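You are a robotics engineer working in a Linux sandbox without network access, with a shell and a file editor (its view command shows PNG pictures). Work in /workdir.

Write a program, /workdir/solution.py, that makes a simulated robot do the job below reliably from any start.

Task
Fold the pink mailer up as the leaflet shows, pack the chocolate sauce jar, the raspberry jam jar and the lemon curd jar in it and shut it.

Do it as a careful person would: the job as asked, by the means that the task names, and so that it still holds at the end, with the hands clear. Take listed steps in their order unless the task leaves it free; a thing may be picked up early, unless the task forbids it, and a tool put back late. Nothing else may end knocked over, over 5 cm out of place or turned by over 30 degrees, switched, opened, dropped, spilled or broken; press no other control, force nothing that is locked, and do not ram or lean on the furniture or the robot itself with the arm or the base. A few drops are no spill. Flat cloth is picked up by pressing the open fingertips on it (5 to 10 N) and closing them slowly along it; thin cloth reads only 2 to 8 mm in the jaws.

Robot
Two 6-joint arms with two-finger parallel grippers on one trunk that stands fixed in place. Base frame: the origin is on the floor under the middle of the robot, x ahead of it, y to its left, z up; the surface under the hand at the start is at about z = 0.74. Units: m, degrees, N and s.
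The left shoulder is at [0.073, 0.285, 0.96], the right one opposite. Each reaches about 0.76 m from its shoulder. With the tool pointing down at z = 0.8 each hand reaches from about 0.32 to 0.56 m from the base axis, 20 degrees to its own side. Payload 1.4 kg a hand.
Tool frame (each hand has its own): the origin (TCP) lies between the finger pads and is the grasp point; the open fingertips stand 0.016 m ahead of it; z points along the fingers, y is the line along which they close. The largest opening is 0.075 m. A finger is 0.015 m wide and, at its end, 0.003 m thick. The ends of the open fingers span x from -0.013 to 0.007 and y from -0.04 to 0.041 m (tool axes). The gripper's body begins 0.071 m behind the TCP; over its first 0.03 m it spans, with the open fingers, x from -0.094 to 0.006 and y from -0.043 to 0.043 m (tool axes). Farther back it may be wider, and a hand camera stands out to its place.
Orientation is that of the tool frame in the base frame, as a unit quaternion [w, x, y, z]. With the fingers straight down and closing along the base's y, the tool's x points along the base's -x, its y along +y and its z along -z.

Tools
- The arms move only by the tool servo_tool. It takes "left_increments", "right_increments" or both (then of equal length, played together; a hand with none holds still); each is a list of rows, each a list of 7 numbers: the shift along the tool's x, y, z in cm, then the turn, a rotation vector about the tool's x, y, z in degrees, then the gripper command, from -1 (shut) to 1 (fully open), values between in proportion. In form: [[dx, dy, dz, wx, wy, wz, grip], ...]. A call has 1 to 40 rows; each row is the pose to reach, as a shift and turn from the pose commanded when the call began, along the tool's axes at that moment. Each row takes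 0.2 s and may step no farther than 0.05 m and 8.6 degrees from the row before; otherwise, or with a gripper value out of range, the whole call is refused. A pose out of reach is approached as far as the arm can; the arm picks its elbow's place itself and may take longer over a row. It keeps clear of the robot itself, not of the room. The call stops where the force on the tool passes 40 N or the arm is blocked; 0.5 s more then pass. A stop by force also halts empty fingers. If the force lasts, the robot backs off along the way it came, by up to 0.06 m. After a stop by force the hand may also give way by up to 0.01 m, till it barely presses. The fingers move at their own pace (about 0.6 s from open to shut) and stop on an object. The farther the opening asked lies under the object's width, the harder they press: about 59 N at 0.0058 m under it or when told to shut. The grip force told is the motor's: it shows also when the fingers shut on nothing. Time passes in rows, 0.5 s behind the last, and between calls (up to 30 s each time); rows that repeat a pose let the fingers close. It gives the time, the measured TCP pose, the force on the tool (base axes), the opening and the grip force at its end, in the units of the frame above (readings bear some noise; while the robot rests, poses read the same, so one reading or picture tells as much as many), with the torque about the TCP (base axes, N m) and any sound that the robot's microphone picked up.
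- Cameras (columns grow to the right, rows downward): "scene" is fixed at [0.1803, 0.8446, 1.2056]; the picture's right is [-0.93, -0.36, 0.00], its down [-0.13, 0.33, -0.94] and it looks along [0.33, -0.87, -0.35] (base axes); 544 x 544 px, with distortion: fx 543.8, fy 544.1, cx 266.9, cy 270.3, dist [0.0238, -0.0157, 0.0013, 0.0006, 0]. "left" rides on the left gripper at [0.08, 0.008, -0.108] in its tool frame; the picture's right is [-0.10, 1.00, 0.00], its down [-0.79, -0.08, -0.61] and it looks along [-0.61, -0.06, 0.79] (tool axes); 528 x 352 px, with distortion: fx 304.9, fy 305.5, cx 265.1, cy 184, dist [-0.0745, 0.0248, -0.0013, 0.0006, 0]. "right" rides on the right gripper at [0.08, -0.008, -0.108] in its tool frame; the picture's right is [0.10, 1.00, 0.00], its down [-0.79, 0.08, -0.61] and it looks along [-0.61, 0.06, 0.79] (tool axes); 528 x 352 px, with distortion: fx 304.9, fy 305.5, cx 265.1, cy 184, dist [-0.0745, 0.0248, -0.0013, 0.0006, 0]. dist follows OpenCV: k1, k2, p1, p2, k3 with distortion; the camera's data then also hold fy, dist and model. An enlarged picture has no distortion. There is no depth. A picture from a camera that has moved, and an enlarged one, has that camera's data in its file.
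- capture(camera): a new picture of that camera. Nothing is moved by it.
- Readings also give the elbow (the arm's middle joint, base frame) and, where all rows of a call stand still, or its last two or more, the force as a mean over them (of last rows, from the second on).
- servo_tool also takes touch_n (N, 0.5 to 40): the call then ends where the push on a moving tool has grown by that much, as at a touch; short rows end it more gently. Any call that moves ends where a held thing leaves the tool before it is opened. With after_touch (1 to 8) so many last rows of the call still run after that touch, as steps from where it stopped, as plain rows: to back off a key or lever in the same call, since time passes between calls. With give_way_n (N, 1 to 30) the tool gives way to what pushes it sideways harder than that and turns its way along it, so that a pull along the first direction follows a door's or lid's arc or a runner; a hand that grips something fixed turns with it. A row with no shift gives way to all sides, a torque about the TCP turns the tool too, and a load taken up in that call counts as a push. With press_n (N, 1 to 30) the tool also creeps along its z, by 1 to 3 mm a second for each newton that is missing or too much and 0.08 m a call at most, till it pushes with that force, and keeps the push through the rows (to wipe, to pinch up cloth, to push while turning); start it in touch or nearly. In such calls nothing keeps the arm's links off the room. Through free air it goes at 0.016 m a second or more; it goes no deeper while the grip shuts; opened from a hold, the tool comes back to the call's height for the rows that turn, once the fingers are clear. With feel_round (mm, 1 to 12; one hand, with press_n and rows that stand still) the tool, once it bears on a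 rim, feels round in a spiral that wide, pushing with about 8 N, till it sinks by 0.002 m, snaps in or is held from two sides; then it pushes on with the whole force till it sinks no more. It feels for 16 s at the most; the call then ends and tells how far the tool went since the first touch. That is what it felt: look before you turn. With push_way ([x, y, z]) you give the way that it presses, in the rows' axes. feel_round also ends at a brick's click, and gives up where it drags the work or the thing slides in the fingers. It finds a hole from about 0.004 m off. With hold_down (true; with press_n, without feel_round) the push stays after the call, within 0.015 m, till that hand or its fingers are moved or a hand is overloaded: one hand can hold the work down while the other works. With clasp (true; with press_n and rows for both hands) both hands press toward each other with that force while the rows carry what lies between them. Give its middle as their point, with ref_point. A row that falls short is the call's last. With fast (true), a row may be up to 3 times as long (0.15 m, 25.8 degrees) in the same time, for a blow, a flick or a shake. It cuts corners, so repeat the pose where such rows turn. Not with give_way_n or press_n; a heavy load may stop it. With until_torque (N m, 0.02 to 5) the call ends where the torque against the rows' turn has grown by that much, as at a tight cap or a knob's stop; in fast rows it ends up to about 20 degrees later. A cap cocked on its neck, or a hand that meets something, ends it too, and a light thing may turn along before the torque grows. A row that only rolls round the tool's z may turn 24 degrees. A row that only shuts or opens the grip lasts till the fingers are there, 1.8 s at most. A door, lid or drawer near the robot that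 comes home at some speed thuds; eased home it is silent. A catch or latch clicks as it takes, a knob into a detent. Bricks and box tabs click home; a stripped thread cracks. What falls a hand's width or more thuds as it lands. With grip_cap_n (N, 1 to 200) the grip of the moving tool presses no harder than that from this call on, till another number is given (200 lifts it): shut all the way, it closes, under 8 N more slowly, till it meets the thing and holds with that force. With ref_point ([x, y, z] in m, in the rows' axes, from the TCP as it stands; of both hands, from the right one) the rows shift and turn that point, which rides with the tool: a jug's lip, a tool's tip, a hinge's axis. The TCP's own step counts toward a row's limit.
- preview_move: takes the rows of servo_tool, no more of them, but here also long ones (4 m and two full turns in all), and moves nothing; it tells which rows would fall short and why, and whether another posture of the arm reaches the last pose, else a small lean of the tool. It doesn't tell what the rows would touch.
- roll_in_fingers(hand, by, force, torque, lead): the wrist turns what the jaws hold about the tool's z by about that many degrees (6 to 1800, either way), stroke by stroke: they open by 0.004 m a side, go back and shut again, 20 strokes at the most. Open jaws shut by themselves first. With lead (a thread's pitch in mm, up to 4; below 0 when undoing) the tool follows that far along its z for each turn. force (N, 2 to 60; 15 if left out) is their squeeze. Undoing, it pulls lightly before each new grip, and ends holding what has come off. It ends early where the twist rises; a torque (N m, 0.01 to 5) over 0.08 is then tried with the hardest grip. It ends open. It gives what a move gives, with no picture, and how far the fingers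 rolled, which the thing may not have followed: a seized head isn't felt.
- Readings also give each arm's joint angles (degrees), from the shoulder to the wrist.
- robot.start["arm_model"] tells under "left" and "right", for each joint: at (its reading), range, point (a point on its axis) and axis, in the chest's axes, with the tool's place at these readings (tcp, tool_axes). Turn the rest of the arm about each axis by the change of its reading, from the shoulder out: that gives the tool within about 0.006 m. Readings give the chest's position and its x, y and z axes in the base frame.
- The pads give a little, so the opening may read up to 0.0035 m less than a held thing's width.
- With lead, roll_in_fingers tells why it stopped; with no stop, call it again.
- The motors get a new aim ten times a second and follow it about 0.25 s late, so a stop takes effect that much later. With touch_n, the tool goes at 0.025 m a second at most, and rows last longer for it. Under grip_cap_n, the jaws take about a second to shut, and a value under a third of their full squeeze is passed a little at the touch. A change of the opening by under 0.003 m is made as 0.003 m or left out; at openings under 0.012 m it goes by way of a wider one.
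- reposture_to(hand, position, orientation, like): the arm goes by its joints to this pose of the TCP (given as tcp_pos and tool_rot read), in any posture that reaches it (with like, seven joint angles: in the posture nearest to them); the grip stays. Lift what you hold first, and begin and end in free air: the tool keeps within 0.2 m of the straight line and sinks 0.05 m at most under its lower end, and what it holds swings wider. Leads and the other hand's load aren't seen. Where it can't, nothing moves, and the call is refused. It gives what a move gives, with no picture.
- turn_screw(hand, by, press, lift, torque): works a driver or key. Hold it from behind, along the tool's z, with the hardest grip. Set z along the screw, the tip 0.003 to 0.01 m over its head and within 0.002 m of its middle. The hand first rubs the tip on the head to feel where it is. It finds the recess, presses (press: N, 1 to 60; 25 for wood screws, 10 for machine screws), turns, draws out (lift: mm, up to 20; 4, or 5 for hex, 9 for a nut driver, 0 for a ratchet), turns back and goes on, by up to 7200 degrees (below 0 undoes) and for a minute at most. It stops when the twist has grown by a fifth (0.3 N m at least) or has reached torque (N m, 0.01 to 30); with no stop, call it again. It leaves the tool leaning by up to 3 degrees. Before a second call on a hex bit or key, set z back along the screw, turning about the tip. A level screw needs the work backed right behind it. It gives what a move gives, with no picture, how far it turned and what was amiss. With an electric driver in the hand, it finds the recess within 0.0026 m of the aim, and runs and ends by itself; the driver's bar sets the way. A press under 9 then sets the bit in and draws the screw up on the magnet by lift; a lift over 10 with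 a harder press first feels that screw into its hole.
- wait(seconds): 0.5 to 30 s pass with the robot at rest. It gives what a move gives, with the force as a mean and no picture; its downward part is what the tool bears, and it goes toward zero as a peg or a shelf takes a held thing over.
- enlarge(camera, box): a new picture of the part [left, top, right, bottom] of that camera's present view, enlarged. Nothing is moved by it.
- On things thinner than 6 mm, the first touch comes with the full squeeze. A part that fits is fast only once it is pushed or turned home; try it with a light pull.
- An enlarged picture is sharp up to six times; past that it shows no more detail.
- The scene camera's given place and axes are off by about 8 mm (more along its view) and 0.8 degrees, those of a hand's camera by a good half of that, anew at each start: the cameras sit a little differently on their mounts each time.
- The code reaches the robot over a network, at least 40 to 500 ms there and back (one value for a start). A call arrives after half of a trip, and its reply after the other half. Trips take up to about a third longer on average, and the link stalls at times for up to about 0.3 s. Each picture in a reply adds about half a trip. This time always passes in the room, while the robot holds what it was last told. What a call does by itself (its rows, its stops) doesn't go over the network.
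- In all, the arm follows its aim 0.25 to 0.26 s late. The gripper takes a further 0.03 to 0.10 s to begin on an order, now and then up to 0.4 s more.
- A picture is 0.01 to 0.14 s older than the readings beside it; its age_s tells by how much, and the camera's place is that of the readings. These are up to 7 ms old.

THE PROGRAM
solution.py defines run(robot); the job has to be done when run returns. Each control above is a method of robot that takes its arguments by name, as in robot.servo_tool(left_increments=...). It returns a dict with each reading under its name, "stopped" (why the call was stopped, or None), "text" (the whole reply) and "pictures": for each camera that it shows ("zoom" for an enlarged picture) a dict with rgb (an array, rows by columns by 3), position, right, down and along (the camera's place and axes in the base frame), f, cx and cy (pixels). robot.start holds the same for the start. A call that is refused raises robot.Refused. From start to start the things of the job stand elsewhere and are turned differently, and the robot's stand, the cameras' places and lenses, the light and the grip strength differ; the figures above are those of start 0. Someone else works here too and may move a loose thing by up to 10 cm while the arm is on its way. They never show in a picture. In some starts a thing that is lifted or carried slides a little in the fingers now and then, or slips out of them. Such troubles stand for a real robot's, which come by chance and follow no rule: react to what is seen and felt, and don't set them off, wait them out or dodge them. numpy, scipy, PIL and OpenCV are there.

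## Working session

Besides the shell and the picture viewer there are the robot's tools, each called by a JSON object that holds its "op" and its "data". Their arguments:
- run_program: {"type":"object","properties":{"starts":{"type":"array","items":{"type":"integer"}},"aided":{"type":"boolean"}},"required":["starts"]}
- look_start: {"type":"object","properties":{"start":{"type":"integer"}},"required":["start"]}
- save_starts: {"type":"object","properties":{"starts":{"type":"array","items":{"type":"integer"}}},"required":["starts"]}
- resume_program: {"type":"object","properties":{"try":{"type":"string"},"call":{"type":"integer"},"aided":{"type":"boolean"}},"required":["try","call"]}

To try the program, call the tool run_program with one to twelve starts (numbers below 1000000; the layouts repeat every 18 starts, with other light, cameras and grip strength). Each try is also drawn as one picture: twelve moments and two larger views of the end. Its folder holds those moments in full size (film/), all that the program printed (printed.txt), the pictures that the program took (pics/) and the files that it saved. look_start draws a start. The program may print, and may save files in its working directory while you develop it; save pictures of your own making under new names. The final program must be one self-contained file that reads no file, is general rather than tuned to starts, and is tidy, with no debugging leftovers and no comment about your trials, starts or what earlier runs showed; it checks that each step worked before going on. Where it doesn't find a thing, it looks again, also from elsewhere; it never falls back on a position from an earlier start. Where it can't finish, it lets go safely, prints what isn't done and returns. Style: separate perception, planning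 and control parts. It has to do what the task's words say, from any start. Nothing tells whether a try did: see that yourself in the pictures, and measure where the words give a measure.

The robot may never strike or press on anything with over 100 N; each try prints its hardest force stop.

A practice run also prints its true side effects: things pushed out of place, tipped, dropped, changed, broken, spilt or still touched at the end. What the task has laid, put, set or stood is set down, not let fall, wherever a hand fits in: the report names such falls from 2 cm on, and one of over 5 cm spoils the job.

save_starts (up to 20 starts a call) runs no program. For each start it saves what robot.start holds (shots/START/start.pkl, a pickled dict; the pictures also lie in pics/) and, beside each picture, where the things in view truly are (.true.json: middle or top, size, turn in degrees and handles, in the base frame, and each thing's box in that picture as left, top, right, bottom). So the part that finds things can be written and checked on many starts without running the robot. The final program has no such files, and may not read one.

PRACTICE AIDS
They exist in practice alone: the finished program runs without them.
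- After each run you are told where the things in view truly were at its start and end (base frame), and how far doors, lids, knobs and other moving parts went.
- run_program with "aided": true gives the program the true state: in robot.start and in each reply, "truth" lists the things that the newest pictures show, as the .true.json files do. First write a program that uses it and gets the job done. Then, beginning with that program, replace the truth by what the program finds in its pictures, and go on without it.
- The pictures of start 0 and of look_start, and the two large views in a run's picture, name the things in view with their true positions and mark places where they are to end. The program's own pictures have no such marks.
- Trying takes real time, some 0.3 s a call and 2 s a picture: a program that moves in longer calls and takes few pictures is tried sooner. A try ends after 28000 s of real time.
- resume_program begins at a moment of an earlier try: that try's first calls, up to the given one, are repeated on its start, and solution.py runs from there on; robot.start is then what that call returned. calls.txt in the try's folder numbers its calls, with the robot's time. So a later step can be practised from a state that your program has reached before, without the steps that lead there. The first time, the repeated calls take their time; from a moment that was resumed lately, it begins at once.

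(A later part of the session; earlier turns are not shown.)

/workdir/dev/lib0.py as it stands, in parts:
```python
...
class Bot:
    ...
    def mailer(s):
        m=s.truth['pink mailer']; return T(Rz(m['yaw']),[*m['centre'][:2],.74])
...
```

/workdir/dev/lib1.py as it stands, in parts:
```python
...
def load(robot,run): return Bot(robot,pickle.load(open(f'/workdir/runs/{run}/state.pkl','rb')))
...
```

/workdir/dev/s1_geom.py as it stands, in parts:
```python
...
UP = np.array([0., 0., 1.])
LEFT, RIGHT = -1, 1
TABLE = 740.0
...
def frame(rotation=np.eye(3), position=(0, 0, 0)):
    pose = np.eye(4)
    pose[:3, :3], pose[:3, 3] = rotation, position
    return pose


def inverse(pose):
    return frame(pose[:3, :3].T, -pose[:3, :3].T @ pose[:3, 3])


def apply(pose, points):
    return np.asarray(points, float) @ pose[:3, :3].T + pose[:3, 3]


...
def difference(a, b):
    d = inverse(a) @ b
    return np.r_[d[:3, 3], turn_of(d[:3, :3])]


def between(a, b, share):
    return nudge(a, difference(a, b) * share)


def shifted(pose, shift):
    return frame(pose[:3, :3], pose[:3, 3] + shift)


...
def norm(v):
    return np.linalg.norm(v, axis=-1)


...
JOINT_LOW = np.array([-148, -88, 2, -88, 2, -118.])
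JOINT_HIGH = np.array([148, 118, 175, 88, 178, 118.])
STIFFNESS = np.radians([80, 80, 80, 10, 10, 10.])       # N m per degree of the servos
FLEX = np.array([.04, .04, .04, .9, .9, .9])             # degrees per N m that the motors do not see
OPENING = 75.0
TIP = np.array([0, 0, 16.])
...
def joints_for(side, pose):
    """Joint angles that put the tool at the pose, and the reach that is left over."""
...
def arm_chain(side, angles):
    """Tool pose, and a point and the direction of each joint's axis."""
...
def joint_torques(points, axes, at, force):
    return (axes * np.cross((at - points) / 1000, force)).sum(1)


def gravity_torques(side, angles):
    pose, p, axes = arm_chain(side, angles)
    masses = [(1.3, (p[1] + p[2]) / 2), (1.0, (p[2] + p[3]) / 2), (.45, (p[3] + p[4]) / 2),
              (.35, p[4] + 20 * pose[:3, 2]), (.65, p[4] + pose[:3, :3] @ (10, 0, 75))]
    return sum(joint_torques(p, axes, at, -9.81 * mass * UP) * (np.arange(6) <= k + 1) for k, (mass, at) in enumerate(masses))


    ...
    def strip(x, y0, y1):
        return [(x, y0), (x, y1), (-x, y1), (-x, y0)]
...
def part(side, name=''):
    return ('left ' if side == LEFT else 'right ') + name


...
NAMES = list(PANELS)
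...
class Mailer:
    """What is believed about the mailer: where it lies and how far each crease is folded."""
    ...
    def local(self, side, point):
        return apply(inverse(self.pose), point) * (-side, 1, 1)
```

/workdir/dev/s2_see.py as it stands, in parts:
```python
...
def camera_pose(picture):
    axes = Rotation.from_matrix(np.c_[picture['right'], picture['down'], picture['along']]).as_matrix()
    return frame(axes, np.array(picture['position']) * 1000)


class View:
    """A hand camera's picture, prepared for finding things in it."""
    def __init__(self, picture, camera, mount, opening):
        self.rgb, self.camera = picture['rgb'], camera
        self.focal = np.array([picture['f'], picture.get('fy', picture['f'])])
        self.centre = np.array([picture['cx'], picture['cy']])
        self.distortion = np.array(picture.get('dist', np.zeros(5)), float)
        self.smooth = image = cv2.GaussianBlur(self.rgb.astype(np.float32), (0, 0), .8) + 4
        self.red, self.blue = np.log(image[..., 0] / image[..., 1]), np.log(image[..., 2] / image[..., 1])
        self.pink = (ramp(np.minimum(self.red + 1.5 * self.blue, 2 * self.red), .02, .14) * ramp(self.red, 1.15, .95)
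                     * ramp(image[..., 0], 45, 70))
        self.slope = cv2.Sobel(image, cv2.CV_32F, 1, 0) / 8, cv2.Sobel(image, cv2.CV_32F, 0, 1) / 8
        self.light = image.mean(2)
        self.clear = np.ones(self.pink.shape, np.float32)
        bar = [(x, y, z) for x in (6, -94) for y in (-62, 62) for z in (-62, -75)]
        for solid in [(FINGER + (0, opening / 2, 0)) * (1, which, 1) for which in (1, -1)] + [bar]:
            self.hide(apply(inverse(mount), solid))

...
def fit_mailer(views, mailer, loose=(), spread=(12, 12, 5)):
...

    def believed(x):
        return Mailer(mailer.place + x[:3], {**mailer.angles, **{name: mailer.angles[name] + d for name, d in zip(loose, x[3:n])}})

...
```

```bash
cd /workdir; cat dev/lib0.py dev/lib1.py; cat w/t_cal.py; cat dev/last.sh dev/mont.py; cat solution.py; ls runs; ls start0 start0/pics
```

```text
import numpy as np, pickle, json
from scipy.spatial.transform import Rotation as Rot, Slerp
np.set_printoptions(precision=4,suppress=True,linewidth=160)
_log=None; TR=[]
def log(*a):
    global _log
    if _log is None: _log=open('log.txt','w',buffering=1)
    print(*a,file=_log)
def T(R=np.eye(3),p=(0,0,0)):
    M=np.eye(4); M[:3,:3]=R; M[:3,3]=p; return M
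def rv(v,deg=True): return Rot.from_rotvec(np.array(v,float),degrees=deg).as_matrix()
def Rz(a): return rv([0,0,a])
def Rx(a): return rv([a,0,0])
def Ry(a): return rv([0,a,0])
def inv(M): return T(M[:3,:3].T,-M[:3,:3].T@M[:3,3])
def ang(R): return np.degrees(Rot.from_matrix(R).magnitude())
def unit(v): v=np.array(v,float); return v/np.linalg.norm(v)
DOWN=np.diag([-1.,1,-1])
def read(r,h):
    q=r[h+'_tool_rot']; return T(Rot.from_quat([q[1],q[2],q[3],q[0]]).as_matrix(),r[h+'_tcp_pos'])
def interp(A,B,s):
    return T(A[:3,:3]@rv(Rot.from_matrix(A[:3,:3].T@B[:3,:3]).as_rotvec()*s,False),A[:3,3]*(1-s)+B[:3,3]*s)
def densify(A,way,step=.03,turn=7):
    out=[]
    for B in way:
        n=max(1,int(np.ceil(max(np.linalg.norm(B[:3,3]-A[:3,3])/step,ang(A[:3,:3].T@B[:3,:3])/turn)-1e-6)))
        out+=[interp(A,B,(k+1)/n) for k in range(n)]; A=B
    return out
class Kin:
    def __init__(s,start,h):
        m=start['arm_model'][h]; idx=[0,1,3,4,5,6]
        s.c=np.array(start['chest position'])
        s.at=np.array(m['at'])[idx]; s.rng=np.array(m['range'])[idx]
        s.pt=np.array(m['point'])[idx]+s.c; s.ax=np.array([unit(a) for a in np.array(m['axis'])[idx]])
        s.M=T(Rot.from_matrix(np.array(m['tool_axes']).T).as_matrix(),np.array(m['tcp'])+s.c)
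    def fk(s,q,full=False):
        A=np.eye(4); P=[];X=[]
        for i in range(6):
            P.append(A[:3,:3]@s.pt[i]+A[:3,3]); X.append(A[:3,:3]@s.ax[i])
            R=rv(s.ax[i]*(q[i]-s.at[i])); A=A@T(R,s.pt[i]-R@s.pt[i])
        return (A@s.M,np.array(P),np.array(X)) if full else A@s.M
    def ik(s,G,q=None,it=40):
        q=np.array(s.at if q is None else q,float)
        for _ in range(it):
            A,P,X=s.fk(q,True)
            e=np.r_[G[:3,3]-A[:3,3],.2*Rot.from_matrix(G[:3,:3]@A[:3,:3].T).as_rotvec()]
            if np.linalg.norm(e)<2e-4: break
            J=np.r_[np.cross(X,A[:3,3]-P).T,.2*X.T]
            d=np.degrees(np.linalg.solve(J.T@J+1e-5*np.eye(6),J.T@e)); d*=min(1,20/np.abs(d).max())
            q=np.clip(q+d,s.rng[:,0],s.rng[:,1])
        return q,np.linalg.norm(e)
class Bot:
    def __init__(s,robot,state=None):
        s.r=robot; s.last=robot.start
        if state is None:
            s.cmd={h:read(s.last,h) for h in('left','right')}
            s.grip={h:s.last[h+'_gripper_width']/.075*2-1 for h in('left','right')}
            s.grip={h:float(np.clip(g,-1,1)) for h,g in s.grip.items()}
        else: s.cmd,s.grip=state
        s.truth={}; s.see(s.last); s.n=0
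    def see(s,r):
        for t in r.get('truth',[]): s.truth[t['name'].replace('pink mailer ','')]=t
    def pose(s,h): return read(s.last,h)
    def q(s,h): return np.array(s.last[h+'_joint angles'])[[0,1,3,4,5,6]]
    def move(s,left=None,right=None,gl=None,gr=None,step=.03,turn=7,hold=0,**kw):
        ways={}
        for h,w,g in(('left',left,gl),('right',right,gr)):
            if g is not None:
                s.grip[h]=g
                if w is None: w=[s.cmd[h]]
            if w is not None:
                if not isinstance(w,list): w=[w]
                ways[h]=densify(s.cmd[h],w,step,turn)
        n=max(len(w) for w in ways.values())+hold
        for h in ways: ways[h]+=[ways[h][-1]]*(n-len(ways[h]))
        for k in range(0,n,40):
            a={}
            for h,w in ways.items():
                I=inv(s.cmd[h])
                a[h+'_increments']=[[*map(float,(I@P)[:3,3]*100),*map(float,Rot.from_matrix((I@P)[:3,:3]).as_rotvec(degrees=True)),float(s.grip[h])] for P in w[k:k+40]]
            r=s.r.servo_tool(**a,**kw); s.last=r; s.see(r); s.n+=1
            for h,w in ways.items(): s.cmd[h]=w[k:k+40][-1]
            TR.append((dict(s.cmd),list(ways),{k_:v for k_,v in r.items() if k_ not in('pictures','truth')})); pickle.dump(TR,open('trace.pkl','wb'))
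            if r['stopped']:
                if 'as was asked' not in r['stopped']: log('STOP',r['stopped'])
                for h in ways: s.cmd[h]=s.pose(h)
                break
            extra=[l for l in r['text'].split('\n') if not any(l.startswith(x) for x in('time','left_','right_','chest','left joints','right joints','stops so'))]
            if extra: log('   >',[e.replace('out of reach, approached as far as the arm can','OOR')[:130] for e in extra])
            for h in ways:
                if h+' hand out of reach' in r['text'] and 'row %d:'%len(a[h+'_increments']) in r['text']: s.cmd[h]=s.pose(h)
        return r
    def tip(s,h,M,off=(0,0,16)): return (inv(M)@s.pose(h)@[*(np.array(off)/1000),1])[:3]*1000
    def press(s,h,n):
        s.move(**{h:T(s.cmd[h][:3,:3],s.cmd[h][:3,3]-[0,0,.025])},step=.002,touch_n=5)
        s.move(**{h:s.cmd[h]},hold=8,press_n=n,hold_down=True,push_way=list(map(float,s.cmd[h][:3,:3].T@[0,0,-1])))
    def wait(s,t):
        s.last=s.r.wait(seconds=t); s.see(s.last); s.n+=1
    def cap(s,c):
        r=s.r.capture(camera=c); s.see(r); s.n+=1; return r['pictures'][c]
    def zoom(s,c,box):
        r=s.r.enlarge(camera=c,box=[int(b) for b in box]); s.see(r); s.n+=1; return r['pictures']['zoom']
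    def mailer(s):
        m=s.truth['pink mailer']; return T(Rz(m['yaw']),[*m['centre'][:2],.74])
    def angles(s):
        return ' '.join(''.join(w[0] for w in t['name'].split()[2:])+':%.0f'%t['now'] for t in s.last.get('truth',[]) if 'now' in t and abs(t['now'])>.6)
    def rep(s,tag,h,M=None):
        M=s.mailer() if M is None else M
        P=s.pose(h); m=s.truth['pink mailer']
        tip=(inv(M)@P@[0,0,.016,1])[:3]*1000; c=(inv(M)@s.cmd[h]@[0,0,.016,1])[:3]*1000
        log(f'#{s.n}',tag,h[0],'tip',tip.round(1),'cmd',c.round(1),'F',(M[:3,:3].T@s.last[h+'_contact_force']).round(1),'dA',round(ang(P[:3,:3].T@s.cmd[h][:3,:3]),1),'|',(inv(M)@[*m['centre'],1]*1000)[:3].round(),m['yaw'],m['tilt'],s.angles())
def project(p,X):
    X=np.atleast_2d(X)-p['position']; z=X@p['along']; x=X@p['right']/z; y=X@p['down']/z
    d=p.get('dist'); 
    if d is not None:
        k1,k2,p1,p2,k3=d; r2=x*x+y*y; k=1+k1*r2+k2*r2**2+k3*r2**3
        x,y=x*k+2*p1*x*y+p2*(r2+2*x*x),y*k+p1*(r2+2*y*y)+2*p2*x*y
    return np.c_[p['f']*x+p['cx'],p.get('fy',p['f'])*y+p['cy']]
def ori(head,pitch=0,roll=0):
    """head: direction of tool -x (deg from mailer X); pitch>0: fingers point along head (camera goes down); roll>0: fingers point to the left of head"""
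    return Rz(head)@Rx(roll)@Ry(-pitch)@DOWN
def tipT(M,p,R,off=(0,0,16)):
    return M@T(R,(np.array(p,float)-R@np.array(off,float))/1000)
from kin import *
HAND={-1:'left',1:'right'}
def load(robot,run): return Bot(robot,pickle.load(open(f'/workdir/runs/{run}/state.pkl','rb')))
def save(b): pickle.dump((b.cmd,b.grip),open('state.pkl','wb'))
def P(M,s,p,head,pitch=0,roll=0,off=(0,0,16)):
    """pose written for the left side (s=-1), mirrored for s=+1"""
    if s<0: return tipT(M,p,ori(head,pitch,roll),off)
    return tipT(M,[-p[0],p[1],p[2]],ori(180-head,pitch,-roll),(off[0],-off[1],off[2]))
def tipof(b,M,s,off=(0,0,16)):
    return b.tip(HAND[s],M,(off[0],-s*off[1],off[2]))*[-s,1,1]
def mv(b,s,G,g=None,**k):
    h=HAND[s]; return b.move(**{h:G,'g'+h[0]:g},**k)
def rep(b,M,s,t,off=(0,0,16)):
    h=HAND[s]; m=b.truth['pink mailer']
    log(f'#{b.n}',t,h[0],tipof(b,M,s,off).round(0),'w%.0f/%.0f'%(b.last[h+'_gripper_width']*1e3,b.last[h+'_grasp_force']),'F',(M[:3,:3].T@b.last[h+'_contact_force']).round(0),b.angles(),(inv(M)@[*m['centre'],1]*1000)[:3].round(),m['yaw'])
def flip(b,M,s,edge,head,pitch,sg,press=28,cap=14,top=35):
    """edge: (X,Y) of pad A; sg=+1 if the crease lies left of head"""
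    h=HAND[s]; A=(0,-sg*37.5,16); B=(0,sg*37.5,16)
    G=lambda p,f,o: P(M,s,p,head,pitch,-sg*f,o)
    ax=(M[:3,:3]@Rz(head if s<0 else 180-head))[:,0]*sg*-s
    mom=lambda: b.last[h+'_moment']@ax
    fz=lambda: b.last[h+'_contact_force'][2]
    mv(b,s,G([*edge,70],-8,A),1); mv(b,s,G([*edge,16],-8,A),step=.015)
    mv(b,s,G([*edge,-10],-8,A),step=.002,touch_n=5)
    pa=tipof(b,M,s,A); log('z0',pa); pa[2]-=12
    mv(b,s,G(pa,-8,A),step=.003); rep(b,M,s,'pre',A)
    pa[2]-=np.clip((press-fz())*12/max(fz(),8),0,22)
    mv(b,s,G(pa,-8,A),step=.003); rep(b,M,s,'press %.2f'%mom(),A)
    for f in np.arange(-7,5,1.):
        mv(b,s,G(pa,f,A))
        if mom()>-.1: break
    rep(b,M,s,f'level{f} %.2f'%mom(),A)
    mv(b,s,None,-1,hold=2,grip_cap_n=cap); rep(b,M,s,'close',B)
    pb=(inv(M)@b.cmd[h]@[0,-s*sg*.0375,.016,1])[:3]*1000*[-s,1,1]
    for f in list(np.arange(f+6,top-2,7))+[top]:
        Bc=(0,sg*b.last[h+'_gripper_width']*500,16)
        pb[:2]=tipof(b,M,s,Bc)[:2]; pb[2]-=np.clip((press-fz())*.5,-3,4)
        mv(b,s,G(pb,f,Bc),turn=7); rep(b,M,s,f'roll{f}',Bc)
        if b.last[h+'_gripper_width']<.03: break
    mv(b,s,G(pb+[0,0,6],8,Bc),turn=7); rep(b,M,s,'back',Bc)
    pb[2]=tipof(b,M,s,Bc)[2]+6
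    mv(b,s,G(pb,5,Bc),step=.008); mv(b,s,G(pb,5,B),1,step=.004); rep(b,M,s,'open',B)
    pb[2]=80; mv(b,s,G(pb,0,B),step=.02); rep(b,M,s,'up',B)
def hold(b,M,s,p,head=0,pitch=25,roll=0,n=18,z=120):
    mv(b,s,P(M,s,[*p,z],head,pitch,roll)); mv(b,s,P(M,s,[*p,20],head,pitch,roll),step=.02); b.press(HAND[s],n); rep(b,M,s,'hold')
def rise(b,s,dz):
    h=HAND[s]; G=b.pose(h); G[2,3]+=dz/1000; b.cmd[h]=b.cmd[h]; mv(b,s,G,step=.02)
def park(b,s):
    mv(b,s,P(canon(.34),s,[-250,-20,200],60,15))
SH=[]
def shot(b,h,tag=''):
    r=b.r.capture(camera=h); b.see(r); b.n+=1
    SH.append(dict(h=h,tag=tag,pic=r['pictures'][h],read={k:v for k,v in b.last.items() if k not in('pictures','truth')},keys=list(r),truth=dict(b.truth),cmd=dict(b.cmd)))
    pickle.dump(SH,open('shots.pkl','wb'))
import sys,time; sys.path.insert(0,'/workdir/dev')
import pickle, lib0
from s2_see import *
def rd(r,h): G=lib0.read(r,h); G[:3,3]*=1000; return G
for k in(9,7,11):
    SH=pickle.load(open(f'runs/020_start{k}/shots.pkl','rb')); m=SH[0]['truth']['pink mailer']; t0=time.time(); V=[]; mounts={}
    for s in SH:
        h=s['h']; side=-1 if h=='left' else 1; tool=rd(s['read'],h); cam=camera_pose(s['pic']); mounts[side]=inverse(tool)@cam
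        q=joints_for(side,tool)[0]; w=s['read'][h+'_gripper_width']*1000
        V.append((side,q+FLEX*gravity_torques(side,q),View(s['pic'],cam,mounts[side],w),w))
    t0=time.time(); M=Mailer(search_mailer([V[0][2],V[16][2]],{},(380,0,0),(200,280,180))); print(k,M.place,m['centre'],m['yaw'],round(time.time()-t0,1))
    S=[(side,q,*locate_camera(v,M)) for side,q,v,w in V]
    for sel in(list(range(32)),[0,1,2,3,4,16,17,18,19,20],[6,7,8,9,10,22,23,24,25,26]):
        t0=time.time(); mf={s:fit_mount([V[i][2] for i in sel if V[i][0]==s and V[i][3]>70],mounts[s]) for s in mounts}
        off,mt,M2,e=solve_calibration([S[i] for i in sel],mounts,mf,M)
        E=np.array([np.r_[apply(c@inverse(mt[s]),TIP)-apply(inverse(M2.pose)@arm_chain(s,q+off[s])[0],TIP)] for s,q,c,_ in S])
        print('  ',M2.place.round(1),off[-1].round(1),off[1].round(1),'e',e.mean().round(1),e.max().round(1),'rms',np.sqrt((E**2).mean(0)).round(2),round(time.time()-t0,1))
#!/bin/bash
# last.sh [cols scale glob]
cd /workdir; d=$(ls -d runs/*/ | tail -1); cat $d/log.txt; tail -5 $d/printed.txt
fs=$(ls $d/pics/*.png | tail -n +4 | grep -E "${3:-.}")
[ -n "$fs" ] && python3 dev/mont.py w/a.png ${1:-4} ${2:-0.6} $fs
exit 0
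import sys,glob
from PIL import Image, ImageDraw
# mont.py out cols scale files...
out,cols,sc=sys.argv[1],int(sys.argv[2]),float(sys.argv[3])
fs=sys.argv[4:]; ims=[Image.open(f).convert('RGB') for f in fs]
w=int(max(i.width for i in ims)*sc); h=int(max(i.height for i in ims)*sc)
W=Image.new('RGB',(w*min(cols,len(ims)),h*((len(ims)+cols-1)//cols)))
for j,i in enumerate(ims):
    i=i.resize((int(i.width*sc),int(i.height*sc)),Image.LANCZOS); ImageDraw.Draw(i).text((3,3),fs[j].split('/')[-1][:-4],fill=(255,255,0))
    W.paste(i,((j%cols)*w,(j//cols)*h))
W.save(out)
import sys; sys.path.insert(0,'/workdir/dev')
from lib1 import *
def run(robot):
    b=Bot(robot); M=b.mailer(); C=canon(.34); rng=np.random.default_rng(1)
    rise(b,-1,30); rise(b,1,30); park(b,1); park(b,-1)
    for s in(-1,1):
        h=HAND[s]; k=0
        while k<16:
            head=rng.uniform(-20,130); pitch=rng.uniform(-25,25); roll=rng.uniform(-30,30); R=ori(head,pitch,roll)
            tgt=np.array([rng.uniform(-100,0),rng.uniform(-20,130),0]); d=R@unit([-.35,0,.94]); z=rng.uniform(230,330)
            cam=tgt-d*z/-d[2]; tip=cam-R@[80,0,-124]
            G=P(C,s,tip,head,pitch,roll)
            if tip[2]<85 or '!' in margin(h,G) or tip[0]>40 or G[0,3]<.25: continue
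            W=ik(h,G)[2][3]
            if W[1]*s>.3 or W[1]*s<-.08: continue
            mv(b,s,G,[1,-1][k%2],hold=1); shot(b,h); k+=1
        park(b,s)
002_start10
003_start9
004_start16
005_start11
006_start11
007_start11
008_start11
009_start11
010_start11
011_start11
012_start11
013_start14
014_start14
015_start14
016_start14
017_start14
018_start14
019_start9
020_start11
020_start7
020_start9
start0:
pics

start0/pics:
000_left.json
000_left.png
000_right.json
000_right.png
000_scene.json
000_scene.png
```

View /workdir/w/leaf.png

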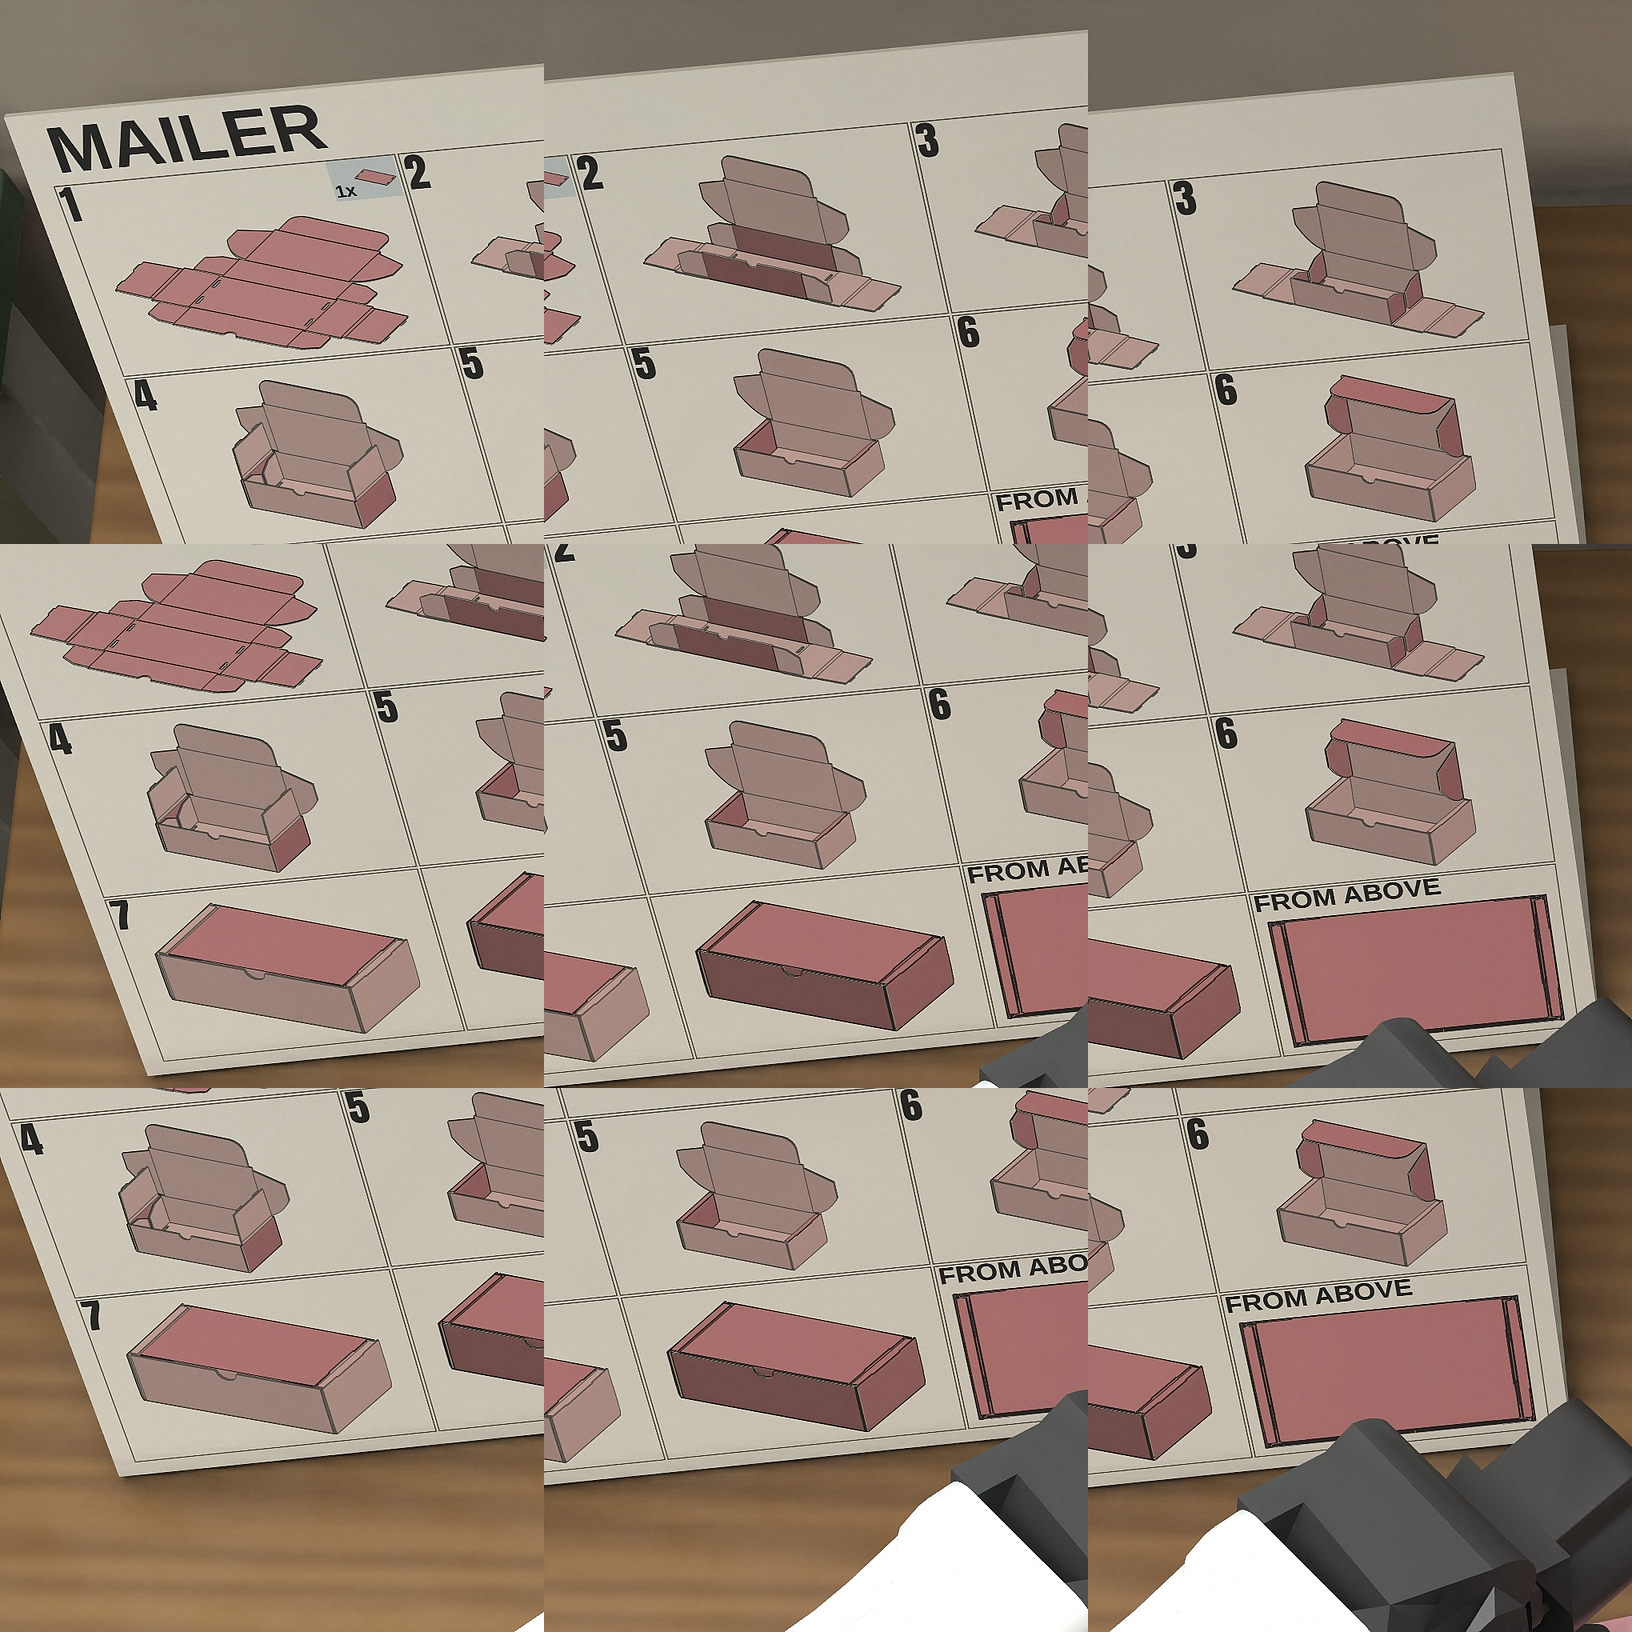

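View /workdir/start0/pics/000_scene.png

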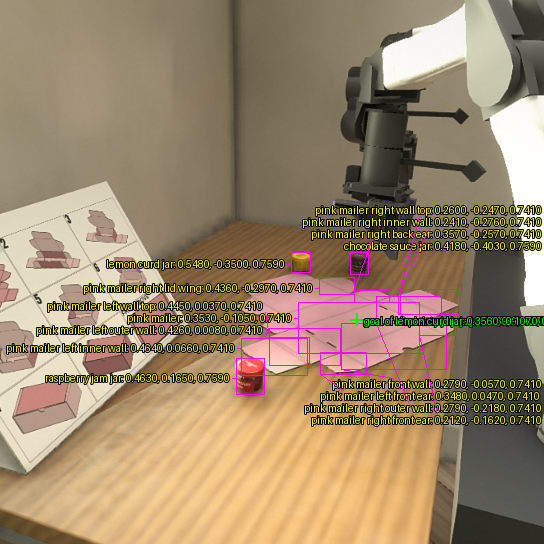

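```bash
cd /workdir; head -5 runs/017_start14/calls.txt; tail -3 runs/017_start14/calls.txt; head -3 runs/018_start14/calls.txt | cut -c1-200; python3 - <<'E'
import pickle,numpy as np,json
for k in range(18):
    s=pickle.load(open(f'shots/{k}/start.pkl','rb'))
    import glob
    t=json.load(open(glob.glob(f'shots/{k}/pics/*scene.true.json')[0])) if glob.glob(f'shots/{k}/pics/*scene.true.json') else None
    p=s['pictures']['scene']
    print(k,s['chest position'],np.round(s['left_tcp_pos'],2),np.round(s['right_tcp_pos'],2),'cam',np.round(p['position'],2))
print(s.keys()); print(s['left_tcp_pos'],s['left_tool_rot'])
E
ls shots/0 shots/0/pics; ls runs/020_start9 runs/020_start9/film
```

```text
1 4.0 s servo_tool
2 5.4 s servo_tool
3 7.6 s servo_tool
4 10.1 s servo_tool
5 11.0 s servo_tool
133 357.8 s servo_tool
134 388.4 s wait
135 419.1 s wait
1 4.0 s servo_tool
2 5.4 s servo_tool
3 7.6 s servo_tool
0 [0.0, -0.0, 0.96] [0.27 0.01 0.95] [ 0.32 -0.33  0.99] cam [0.18 0.84 1.21]
1 [-0.0001, -0.0, 0.9601] [0.28 0.17 1.  ] [ 0.27 -0.44  0.95] cam [-0.05  0.92  1.25]
2 [0.0001, -0.0001, 0.96] [0.33 0.22 0.95] [ 0.28 -0.44  0.95] cam [-0.03  0.96  1.13]
3 [-0.0001, 0.0001, 0.96] [0.32 0.11 0.95] [ 0.3  -0.55  0.95] cam [0.12 0.9  1.27]
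4 [-0.0002, 0.0, 0.9602] [0.27 0.03 0.95] [ 0.29 -0.17  1.  ] cam [ 0.02 -0.01  1.48]
5 [-0.0001, 0.0, 0.96] [0.32 0.1  0.97] [ 0.38 -0.24  0.95] cam [-0.01  0.81  1.13]
6 [-0.0001, 0.0001, 0.9601] [0.33 0.07 0.95] [ 0.31 -0.25  1.  ] cam [0.15 0.93 1.05]
7 [-0.0001, -0.0001, 0.9601] [0.27 0.05 0.95] [ 0.23 -0.5   0.97] cam [-0.03  1.13  1.26]
8 [-0.0001, 0.0001, 0.9599] [0.31 0.12 0.95] [ 0.32 -0.09  0.95] cam [0.12 1.13 1.11]
9 [0.0003, 0.0001, 0.96] [0.3  0.15 1.01] [ 0.26 -0.47  0.95] cam [0.12 0.95 1.27]
10 [0.0002, -0.0001, 0.96] [0.27 0.01 0.95] [ 0.27 -0.34  0.95] cam [-0.08 -0.12  2.16]
11 [-0.0001, 0.0001, 0.96] [0.36 0.16 0.95] [ 0.26 -0.47  0.97] cam [0.08 0.87 1.21]
12 [0.0, 0.0, 0.96] [0.33 0.08 0.95] [ 0.23 -0.5   0.95] cam [-0.05  0.79  1.1 ]
13 [-0.0001, 0.0, 0.96] [0.27 0.03 0.99] [ 0.35 -0.3   0.95] cam [-0.04  0.84  1.06]
14 [0.0002, -0.0, 0.96] [0.31 0.12 0.95] [ 0.3  -0.56  0.95] cam [-0.19  1.06  1.21]
15 [0.0002, 0.0, 0.9599] [0.27 0.02 0.95] [ 0.27 -0.28  1.03] cam [0.22 0.93 1.2 ]
16 [-0.0001, -0.0001, 0.9599] [0.27 0.06 0.95] [ 0.36 -0.29  0.95] cam [ 0.27 -0.37  1.75]
17 [0.0001, 0.0, 0.96] [0.25 0.1  1.01] [ 0.26 -0.46  0.98] cam [0.02 1.04 1.07]
dict_keys(['stopped', 'text', 'time', 'left_tcp_pos', 'left_tool_rot', 'left_contact_force', 'left_moment', 'left_gripper_width', 'left_grasp_force', 'left_joint angles', 'left_elbow', 'right_tcp_pos', 'right_tool_rot', 'right_contact_force', 'right_moment', 'right_gripper_width', 'right_grasp_force', 'right_joint angles', 'right_elbow', 'chest position', 'chest axes', 'pictures', 'arm_model'])
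[0.2525, 0.1017, 1.0102] [-0.002, 0.002, 1.0, -0.001]
shots/0:
pics
start.pkl

shots/0/pics:
000_left.json
000_left.png
000_left.true.json
000_right.json
000_right.png
000_right.true.json
000_scene.json
000_scene.png
000_scene.true.json
runs/020_start9:
calls.txt
film
film.png
log.txt
pics
printed.txt
shots.pkl
solution.py
trace.pkl

runs/020_start9/film:
00_0s.png
01_6s.png
02_21s.png
03_26s.png
04_39s.png
05_46s.png
06_59s.png
07_67s.png
08_81s.png
09_86s.png
10_100s.png
11_100s.png
```

```bash
cd /workdir; python3 - <<'E'
import pickle,glob,re
seen=set()
for f in sorted(glob.glob('runs/*/trace.pkl')):
    for cmd,hands,r in pickle.load(open(f,'rb')):
        for l in r['text'].split('\n'):
            if any(l.startswith(x) for x in('time','left_','right_','chest','left joints','right joints')): continue
            k=re.sub(r'[-\d.]+','N',l)
            if k not in seen: seen.add(k); print(l[:330])
print(r['text'])
E
```

```text
stopped in row 15 (left hand): the force on the tool changed by as much as was asked; the commanded pose now lies on the row's line, as far along as the tool got
stopped in row 16 (right hand): the force on the tool changed by as much as was asked; the commanded pose now lies on the row's line, as far along as the tool got
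left hand out of reach, approached as far as the arm can: row 2 (row 2: joint 4 at its end (1 is at the shoulder); short by 0.009 m and 0.0 degrees)
left hand out of reach, approached as far as the arm can: row 4 (row 4: the arm would meet the other arm; short by 0.002 m and 3.0 degrees)
time: 99.5
left_tcp_pos: [0.2226, 0.2258, 0.9455]
left_tool_rot: [0.139, 0.067, 0.987, -0.034]
left_contact_force: [-0.3, -0.1, -0.4]
left_moment: [0.02, -0.03, 0.03]
left_gripper_width: 0.0
left_grasp_force: 43.3
left_joint angles: [22.3, -27.2, 0.0, 132.4, 58.4, 91.3, 14.4]
left_elbow: [-0.0329, 0.3379, 1.1948]
right_tcp_pos: [0.3162, -0.2512, 0.956]
right_tool_rot: [0.127, -0.258, 0.957, 0.031]
right_contact_force: [1.6, 0.6, 0.2]
right_moment: [-0.05, 0.01, 0.05]
right_gripper_width: 0.0
right_grasp_force: 42.8
right_joint angles: [10.9, -6.4, 0.0, 115.3, 56.8, 85.4, -18.7]
right_elbow: [0.051, -0.302, 1.222]
right joints allow a turn about the tool's z of: [150.0, -100.0]
chest position: [0.0003, 0.0001, 0.96]
chest axes: [[1.0, 0.0, 0.0], [0.0, 1.0, 0.0], [0.0, 0.0, 1.0]]
```

```bash
cd /workdir; cat > dev/s3_ctl.py <<'E'
from s2_see import *

# ----------------------------------------------------------------------------------------------
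# Control
# ----------------------------------------------------------------------------------------------
TRIM_LIMIT = np.array([3, 3, 3, 8, 8, 8.])


class Goal:
    """A true tool pose, an opening (None: as it is) and a force that the tool's point `at` is to exert there."""

    def __init__(self, pose, jaw=None, force=(0, 0, 0), at=TIP):
        self.pose, self.jaw, self.force, self.at = pose, jaw, np.array(force, float), np.array(at, float)


def as_goals(path):
    return [goal if isinstance(goal, Goal) else Goal(goal) for goal in (path if isinstance(path, list) else [path])]


class Arm:
    """One soft arm: turns true poses and forces into commands, and readings into true poses."""

    def __init__(self, side, start):
        self.side, self.name = side, part(side).strip()
        self.offset, self.trim = np.zeros(6), np.zeros(6)
        self.read(start)
        self.command, self.jaw, self.goal = self.reading, OPENING, Goal(self.reading)
        self.mount = self.nominal_mount = inverse(self.reading) @ camera_pose(start['pictures'][self.name])

    def read(self, reply):
        w, x, y, z = reply[self.name + '_tool_rot']
        self.reading = frame(Rotation.from_quat([x, y, z, w]).as_matrix(), np.array(reply[self.name + '_tcp_pos']) * 1000)
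        self.opening = reply[self.name + '_gripper_width'] * 1000
        self.load = np.array(reply[self.name + '_contact_force'])
        self.moment = np.array(reply[self.name + '_moment'])

    @property
    def angles(self):
        read, asked = joints_for(self.side, self.reading)[0], joints_for(self.side, self.command)[0]
        return read + self.offset + FLEX * (gravity_torques(self.side, read) - STIFFNESS * (asked - read))

    @property
    def pose(self):
        return arm_chain(self.side, self.angles)[0]

    def miss(self, at=TIP):
        """From the tool's point to where the goal wants it."""
        return apply(self.goal.pose, at) - apply(self.pose, at)

    def aim(self, goal):
        angles = joints_for(self.side, goal.pose)[0]
        torque = joint_torques(*arm_chain(self.side, angles)[1:], apply(goal.pose, goal.at), goal.force)
        sag = FLEX * (gravity_torques(self.side, angles) - torque)
        return arm_chain(self.side, np.clip(angles - self.offset - sag + torque / STIFFNESS + self.trim, JOINT_LOW, JOINT_HIGH))[0]

    def learn(self, gain=1.):
        """Integral action: lean further toward the goal by what is still missing."""
        missing = joints_for(self.side, self.goal.pose)[0] - self.angles
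        self.trim = np.clip(self.trim + gain * missing, -TRIM_LIMIT, TRIM_LIMIT)


class Rig:
    """Both arms and their cameras."""

    def __init__(self, robot):
        self.robot = robot
        self.arms = {side: Arm(side, robot.start) for side in (LEFT, RIGHT)}

    def move(self, paths, step=30, swing=7, hold=0, **options):
        """Take each hand through its goals, together, in rows of `step` mm and `swing` degrees. False if cut short."""
        paths = {side: as_goals(path) for side, path in paths.items()}
        rows = {side: [(self.arms[side].command, self.arms[side].jaw)] for side in paths}
        for k in range(max(map(len, paths.values()))):
            goals = {side: path[min(k, len(path) - 1)] for side, path in paths.items()}
            legs = {side: (rows[side][-1], self.arms[side].aim(goal)) for side, goal in goals.items()}
            spans = np.array([difference(begin, end) for (begin, _), end in legs.values()])
            count = int(np.ceil(max(norm(spans[:, :3]).max() / step, norm(spans[:, 3:]).max() / swing, .5)))
            for side, ((begin, jaw), end) in legs.items():
                rows[side] += [(between(begin, end, (i + 1) / count), jaw if goals[side].jaw is None else goals[side].jaw)
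                               for i in range(count)]
                self.arms[side].goal = goals[side]
        rows = {side: r[1:] + r[-1:] * hold for side, r in rows.items()}
        return all(self.play({side: r[k:k + 40] for side, r in rows.items()}, options)
                   for k in range(0, max(map(len, rows.values())), 40))

    def play(self, rows, options):
        increments = {self.arms[side].name + '_increments':
                      [[*map(float, difference(self.arms[side].command, pose) / (10, 10, 10, 1, 1, 1)),
                        float(np.clip(2 * jaw / OPENING - 1, -1, 1))] for pose, jaw in r] for side, r in rows.items()}
        reply = self.robot.servo_tool(**increments, **options)
        whole = not reply['stopped']
        for side, arm in self.arms.items():
            arm.read(reply)
            if side in rows:
                arm.command, arm.jaw = rows[side][-1]
            short = side in rows and any(line.startswith(arm.name + ' hand out of reach') and f'row {len(rows[side])}:' in line
                                         for line in reply['text'].splitlines())
            if short or (reply['stopped'] and (side in rows or 'force' in reply['stopped'])):
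                arm.command, whole = arm.reading, False
        return whole

    def settle(self, sides, within=1.2, tries=3):
        """Work off what the joints' friction left of the way to the goals."""
        for _ in range(tries):
            late = [side for side in sides if norm(self.arms[side].miss()) > within]
            if not late:
                break
            for side in late:
                self.arms[side].learn(.9)
            self.move({side: self.arms[side].goal for side in late}, hold=1)

    def reach(self, paths, within=1.2, **options):
        for side in paths:
            self.arms[side].trim = np.zeros(6)
        whole = self.move(paths, hold=1, **options)
        if whole:
            self.settle(list(paths), within)
        return whole

    def follow(self, side, goals, gain=.7, **options):
        """Go through goals one by one against a load, leaning into it as far as it takes."""
        for goal in as_goals(goals):
            self.arms[side].learn(gain)
            if not self.move({side: goal}, **options):
                return False
        return True

    def grip(self, side, jaw, squeeze=200):
        goal = self.arms[side].goal
        return self.move({side: Goal(goal.pose, jaw, goal.force, goal.at)}, hold=2, grip_cap_n=squeeze)

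    def travel(self, paths, height=0):
        """Go by the joints to each path's first goal, no lower on the way than `height` over the table, and on."""
        routes = {}
        for side, path in paths.items():
            arm, goals = self.arms[side], as_goals(path)
            arm.trim = np.zeros(6)
            way = [arm_chain(side, q)[0] for q in np.linspace(arm.angles, joints_for(side, goals[0].pose)[0], 7)]
            way = [shifted(pose, UP * max(0, TABLE + height - apply(pose, TIP)[2])) for pose in way]
            routes[side] = [Goal(way[0])] * bool(height) + [Goal(pose, goals[0].jaw) for pose in way[1:]] + goals
        return self.move(routes, step=45, swing=8)

    def look(self, side):
        arm = self.arms[side]
        picture = self.robot.capture(camera=arm.name)['pictures'][arm.name]
        return View(picture, arm.pose @ arm.mount, arm.mount, arm.opening)
E
cat > dev/harness.py <<'E'
"""Development only: counts calls, logs the truth, saves checkpoints."""
import pickle, os, re, time, traceback, sys
from s4_job import *
import s4_job
np.set_printoptions(precision=1, suppress=True, linewidth=170)
_log=None
def log(*a):
    global _log
    if _log is None: _log=open('log.txt','w',buffering=1)
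    print(*a,file=_log)
SHORT={'front wall':'front','back wall':'back','lid':'lid','tuck flap':'tuck','lid wing':'wing'}
def canon_name(n):
    n=n.replace('pink mailer ','').replace('lid wing','wing')
    return {'front wall':'front','back wall':'back','tuck flap':'tuck'}.get(n,n)
def abbr(n): return ''.join(w[:1] if w!='wing' else 'W' for w in n.split()) if ' ' in n else n
class Spy:
    def __init__(s,robot,n=0):
        s.r=robot; s.start=robot.start; s.Refused=robot.Refused; s.n=n; s.truth={}; s.ang={}; s.job=None; s.verbose=0; s.shots=[]; s.last=robot.start; s.see(robot.start)
    def see(s,r):
        for t in r.get('truth',[]):
            s.truth[t['name']]=t
            if 'now' in t and t['name'].startswith('pink'): s.ang[canon_name(t['name'])]=t['now']
    def __getattr__(s,name):
        if name.startswith('__'): raise AttributeError(name)
        f=getattr(s.r,name)
        def call(**k):
            r=f(**k); s.n+=1; s.see(r)
            if 'time' in r: s.last=r
            if r.get('stopped'): log(f'#{s.n} STOP',r['stopped'][:200])
            for l in r['text'].split('\n'):
                if not any(l.startswith(x) for x in('time','left_','right_','chest','left joints','right joints','stops so','stopped','new picture','picture')) and name!='capture' and name!='enlarge': log(f'#{s.n}  >',l.replace('out of reach, approached as far as the arm can','OOR')[:170])
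            return r
        return call
    def true_mailer(s):
        m=s.truth['pink mailer']; return Mailer((m['centre'][0]*1000,m['centre'][1]*1000,m['yaw']),{k:v for k,v in s.ang.items() if k in NAMES})
    def state(s):
        if 'pink mailer' not in s.truth: return ''
        m=s.truth['pink mailer']
        return '(%.0f %.0f %.0f%s) '%(m['centre'][0]*1000,m['centre'][1]*1000,m['yaw'],' tilt%.0f'%m['tilt'] if m.get('tilt',0)>1.5 else '')+' '.join('%s:%.0f'%(abbr(k),v) for k,v in s.ang.items() if abs(v)>1.5)
def rep(job,side,tag='',at=TIP):
    a=job.rig.arms[side]; s=job.rig.robot; m=job.mailer; at=np.multiply(at,(1,-side,1))
    f=m.pose[:3,:3].T@a.load*(-side,1,1)
    log(f'#{s.n}',tag,a.name[0],np.round(m.local(side,apply(a.pose,at))).astype(int),'miss',np.round(m.pose[:3,:3].T@a.miss(at)*(-side,1,1)).astype(int),'w%.0f'%a.opening,'F',np.round(f).astype(int),s.state())
def checkpoint(job,tag=''):
    s=job.rig.robot; job.rig.robot=None
    pickle.dump((job,s.truth,s.ang),open(f'ck_{s.n}.pkl','wb')); job.rig.robot=s
    m=job.mailer
    log(f'== CK {s.n} {tag} t={s.last.get("time")}',s.state())
    if m is not None: log('   believed',m.place,' '.join('%s:%.0f'%(abbr(k),v) for k,v in m.angles.items() if abs(v)>1.5))
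def begin(robot,run=None,call=0):
    spy=Spy(robot,call)
    if run is None: job=Job(spy)
    else:
        job,truth,ang=pickle.load(open(f'/workdir/runs/{run}/ck_{call}.pkl','rb')); job.rig.robot=spy
        spy.truth={**truth,**spy.truth}; spy.ang={**ang,**spy.ang}
    spy.job=job
    look=Rig.look
    def spied(rig,side):
        v=look(rig,side); a=rig.arms[side]
        spy.shots.append(dict(n=spy.n,side=side,pic={k:getattr(v,k) for k in('rgb','focal','centre','distortion')},camera=v.camera,mount=a.mount,opening=a.opening,
            other=rig.arms[-side].pose,place=None if job.mailer is None else job.mailer.place,angles=None if job.mailer is None else dict(job.mailer.angles),truth=dict(spy.truth),ang=dict(spy.ang)))
        pickle.dump(spy.shots,open('shots.pkl','wb')); return v
    Rig.look=spied
    s4_job.note=log; s4_job.rep=rep; s4_job.checkpoint=checkpoint
    return job
def zoom(job,centre=(0,0,50),half=190):
    """enlarged scene picture around a point of the mailer"""
    s=job.rig.robot; p=job.scene; d=apply(job.mailer.pose,centre)/1000-np.array(p['position']); z=d@p['along']
    u,v,h=p['cx']+p['f']*(d@p['right'])/z,p['cy']+p['f']*(d@p['down'])/z,p['f']*half/1000/z
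    s.enlarge(camera='scene',box=[int(max(0,u-h)),int(max(0,v-h)),int(min(543,u+h)),int(min(543,v+h))])
def load_view(s):
    p=s['pic']; return View(dict(rgb=p['rgb'],f=p['focal'][0],fy=p['focal'][1],cx=p['centre'][0],cy=p['centre'][1],dist=p['distortion']),s['camera'],s['mount'],s['opening'])
E
```

```text
(no output)
```

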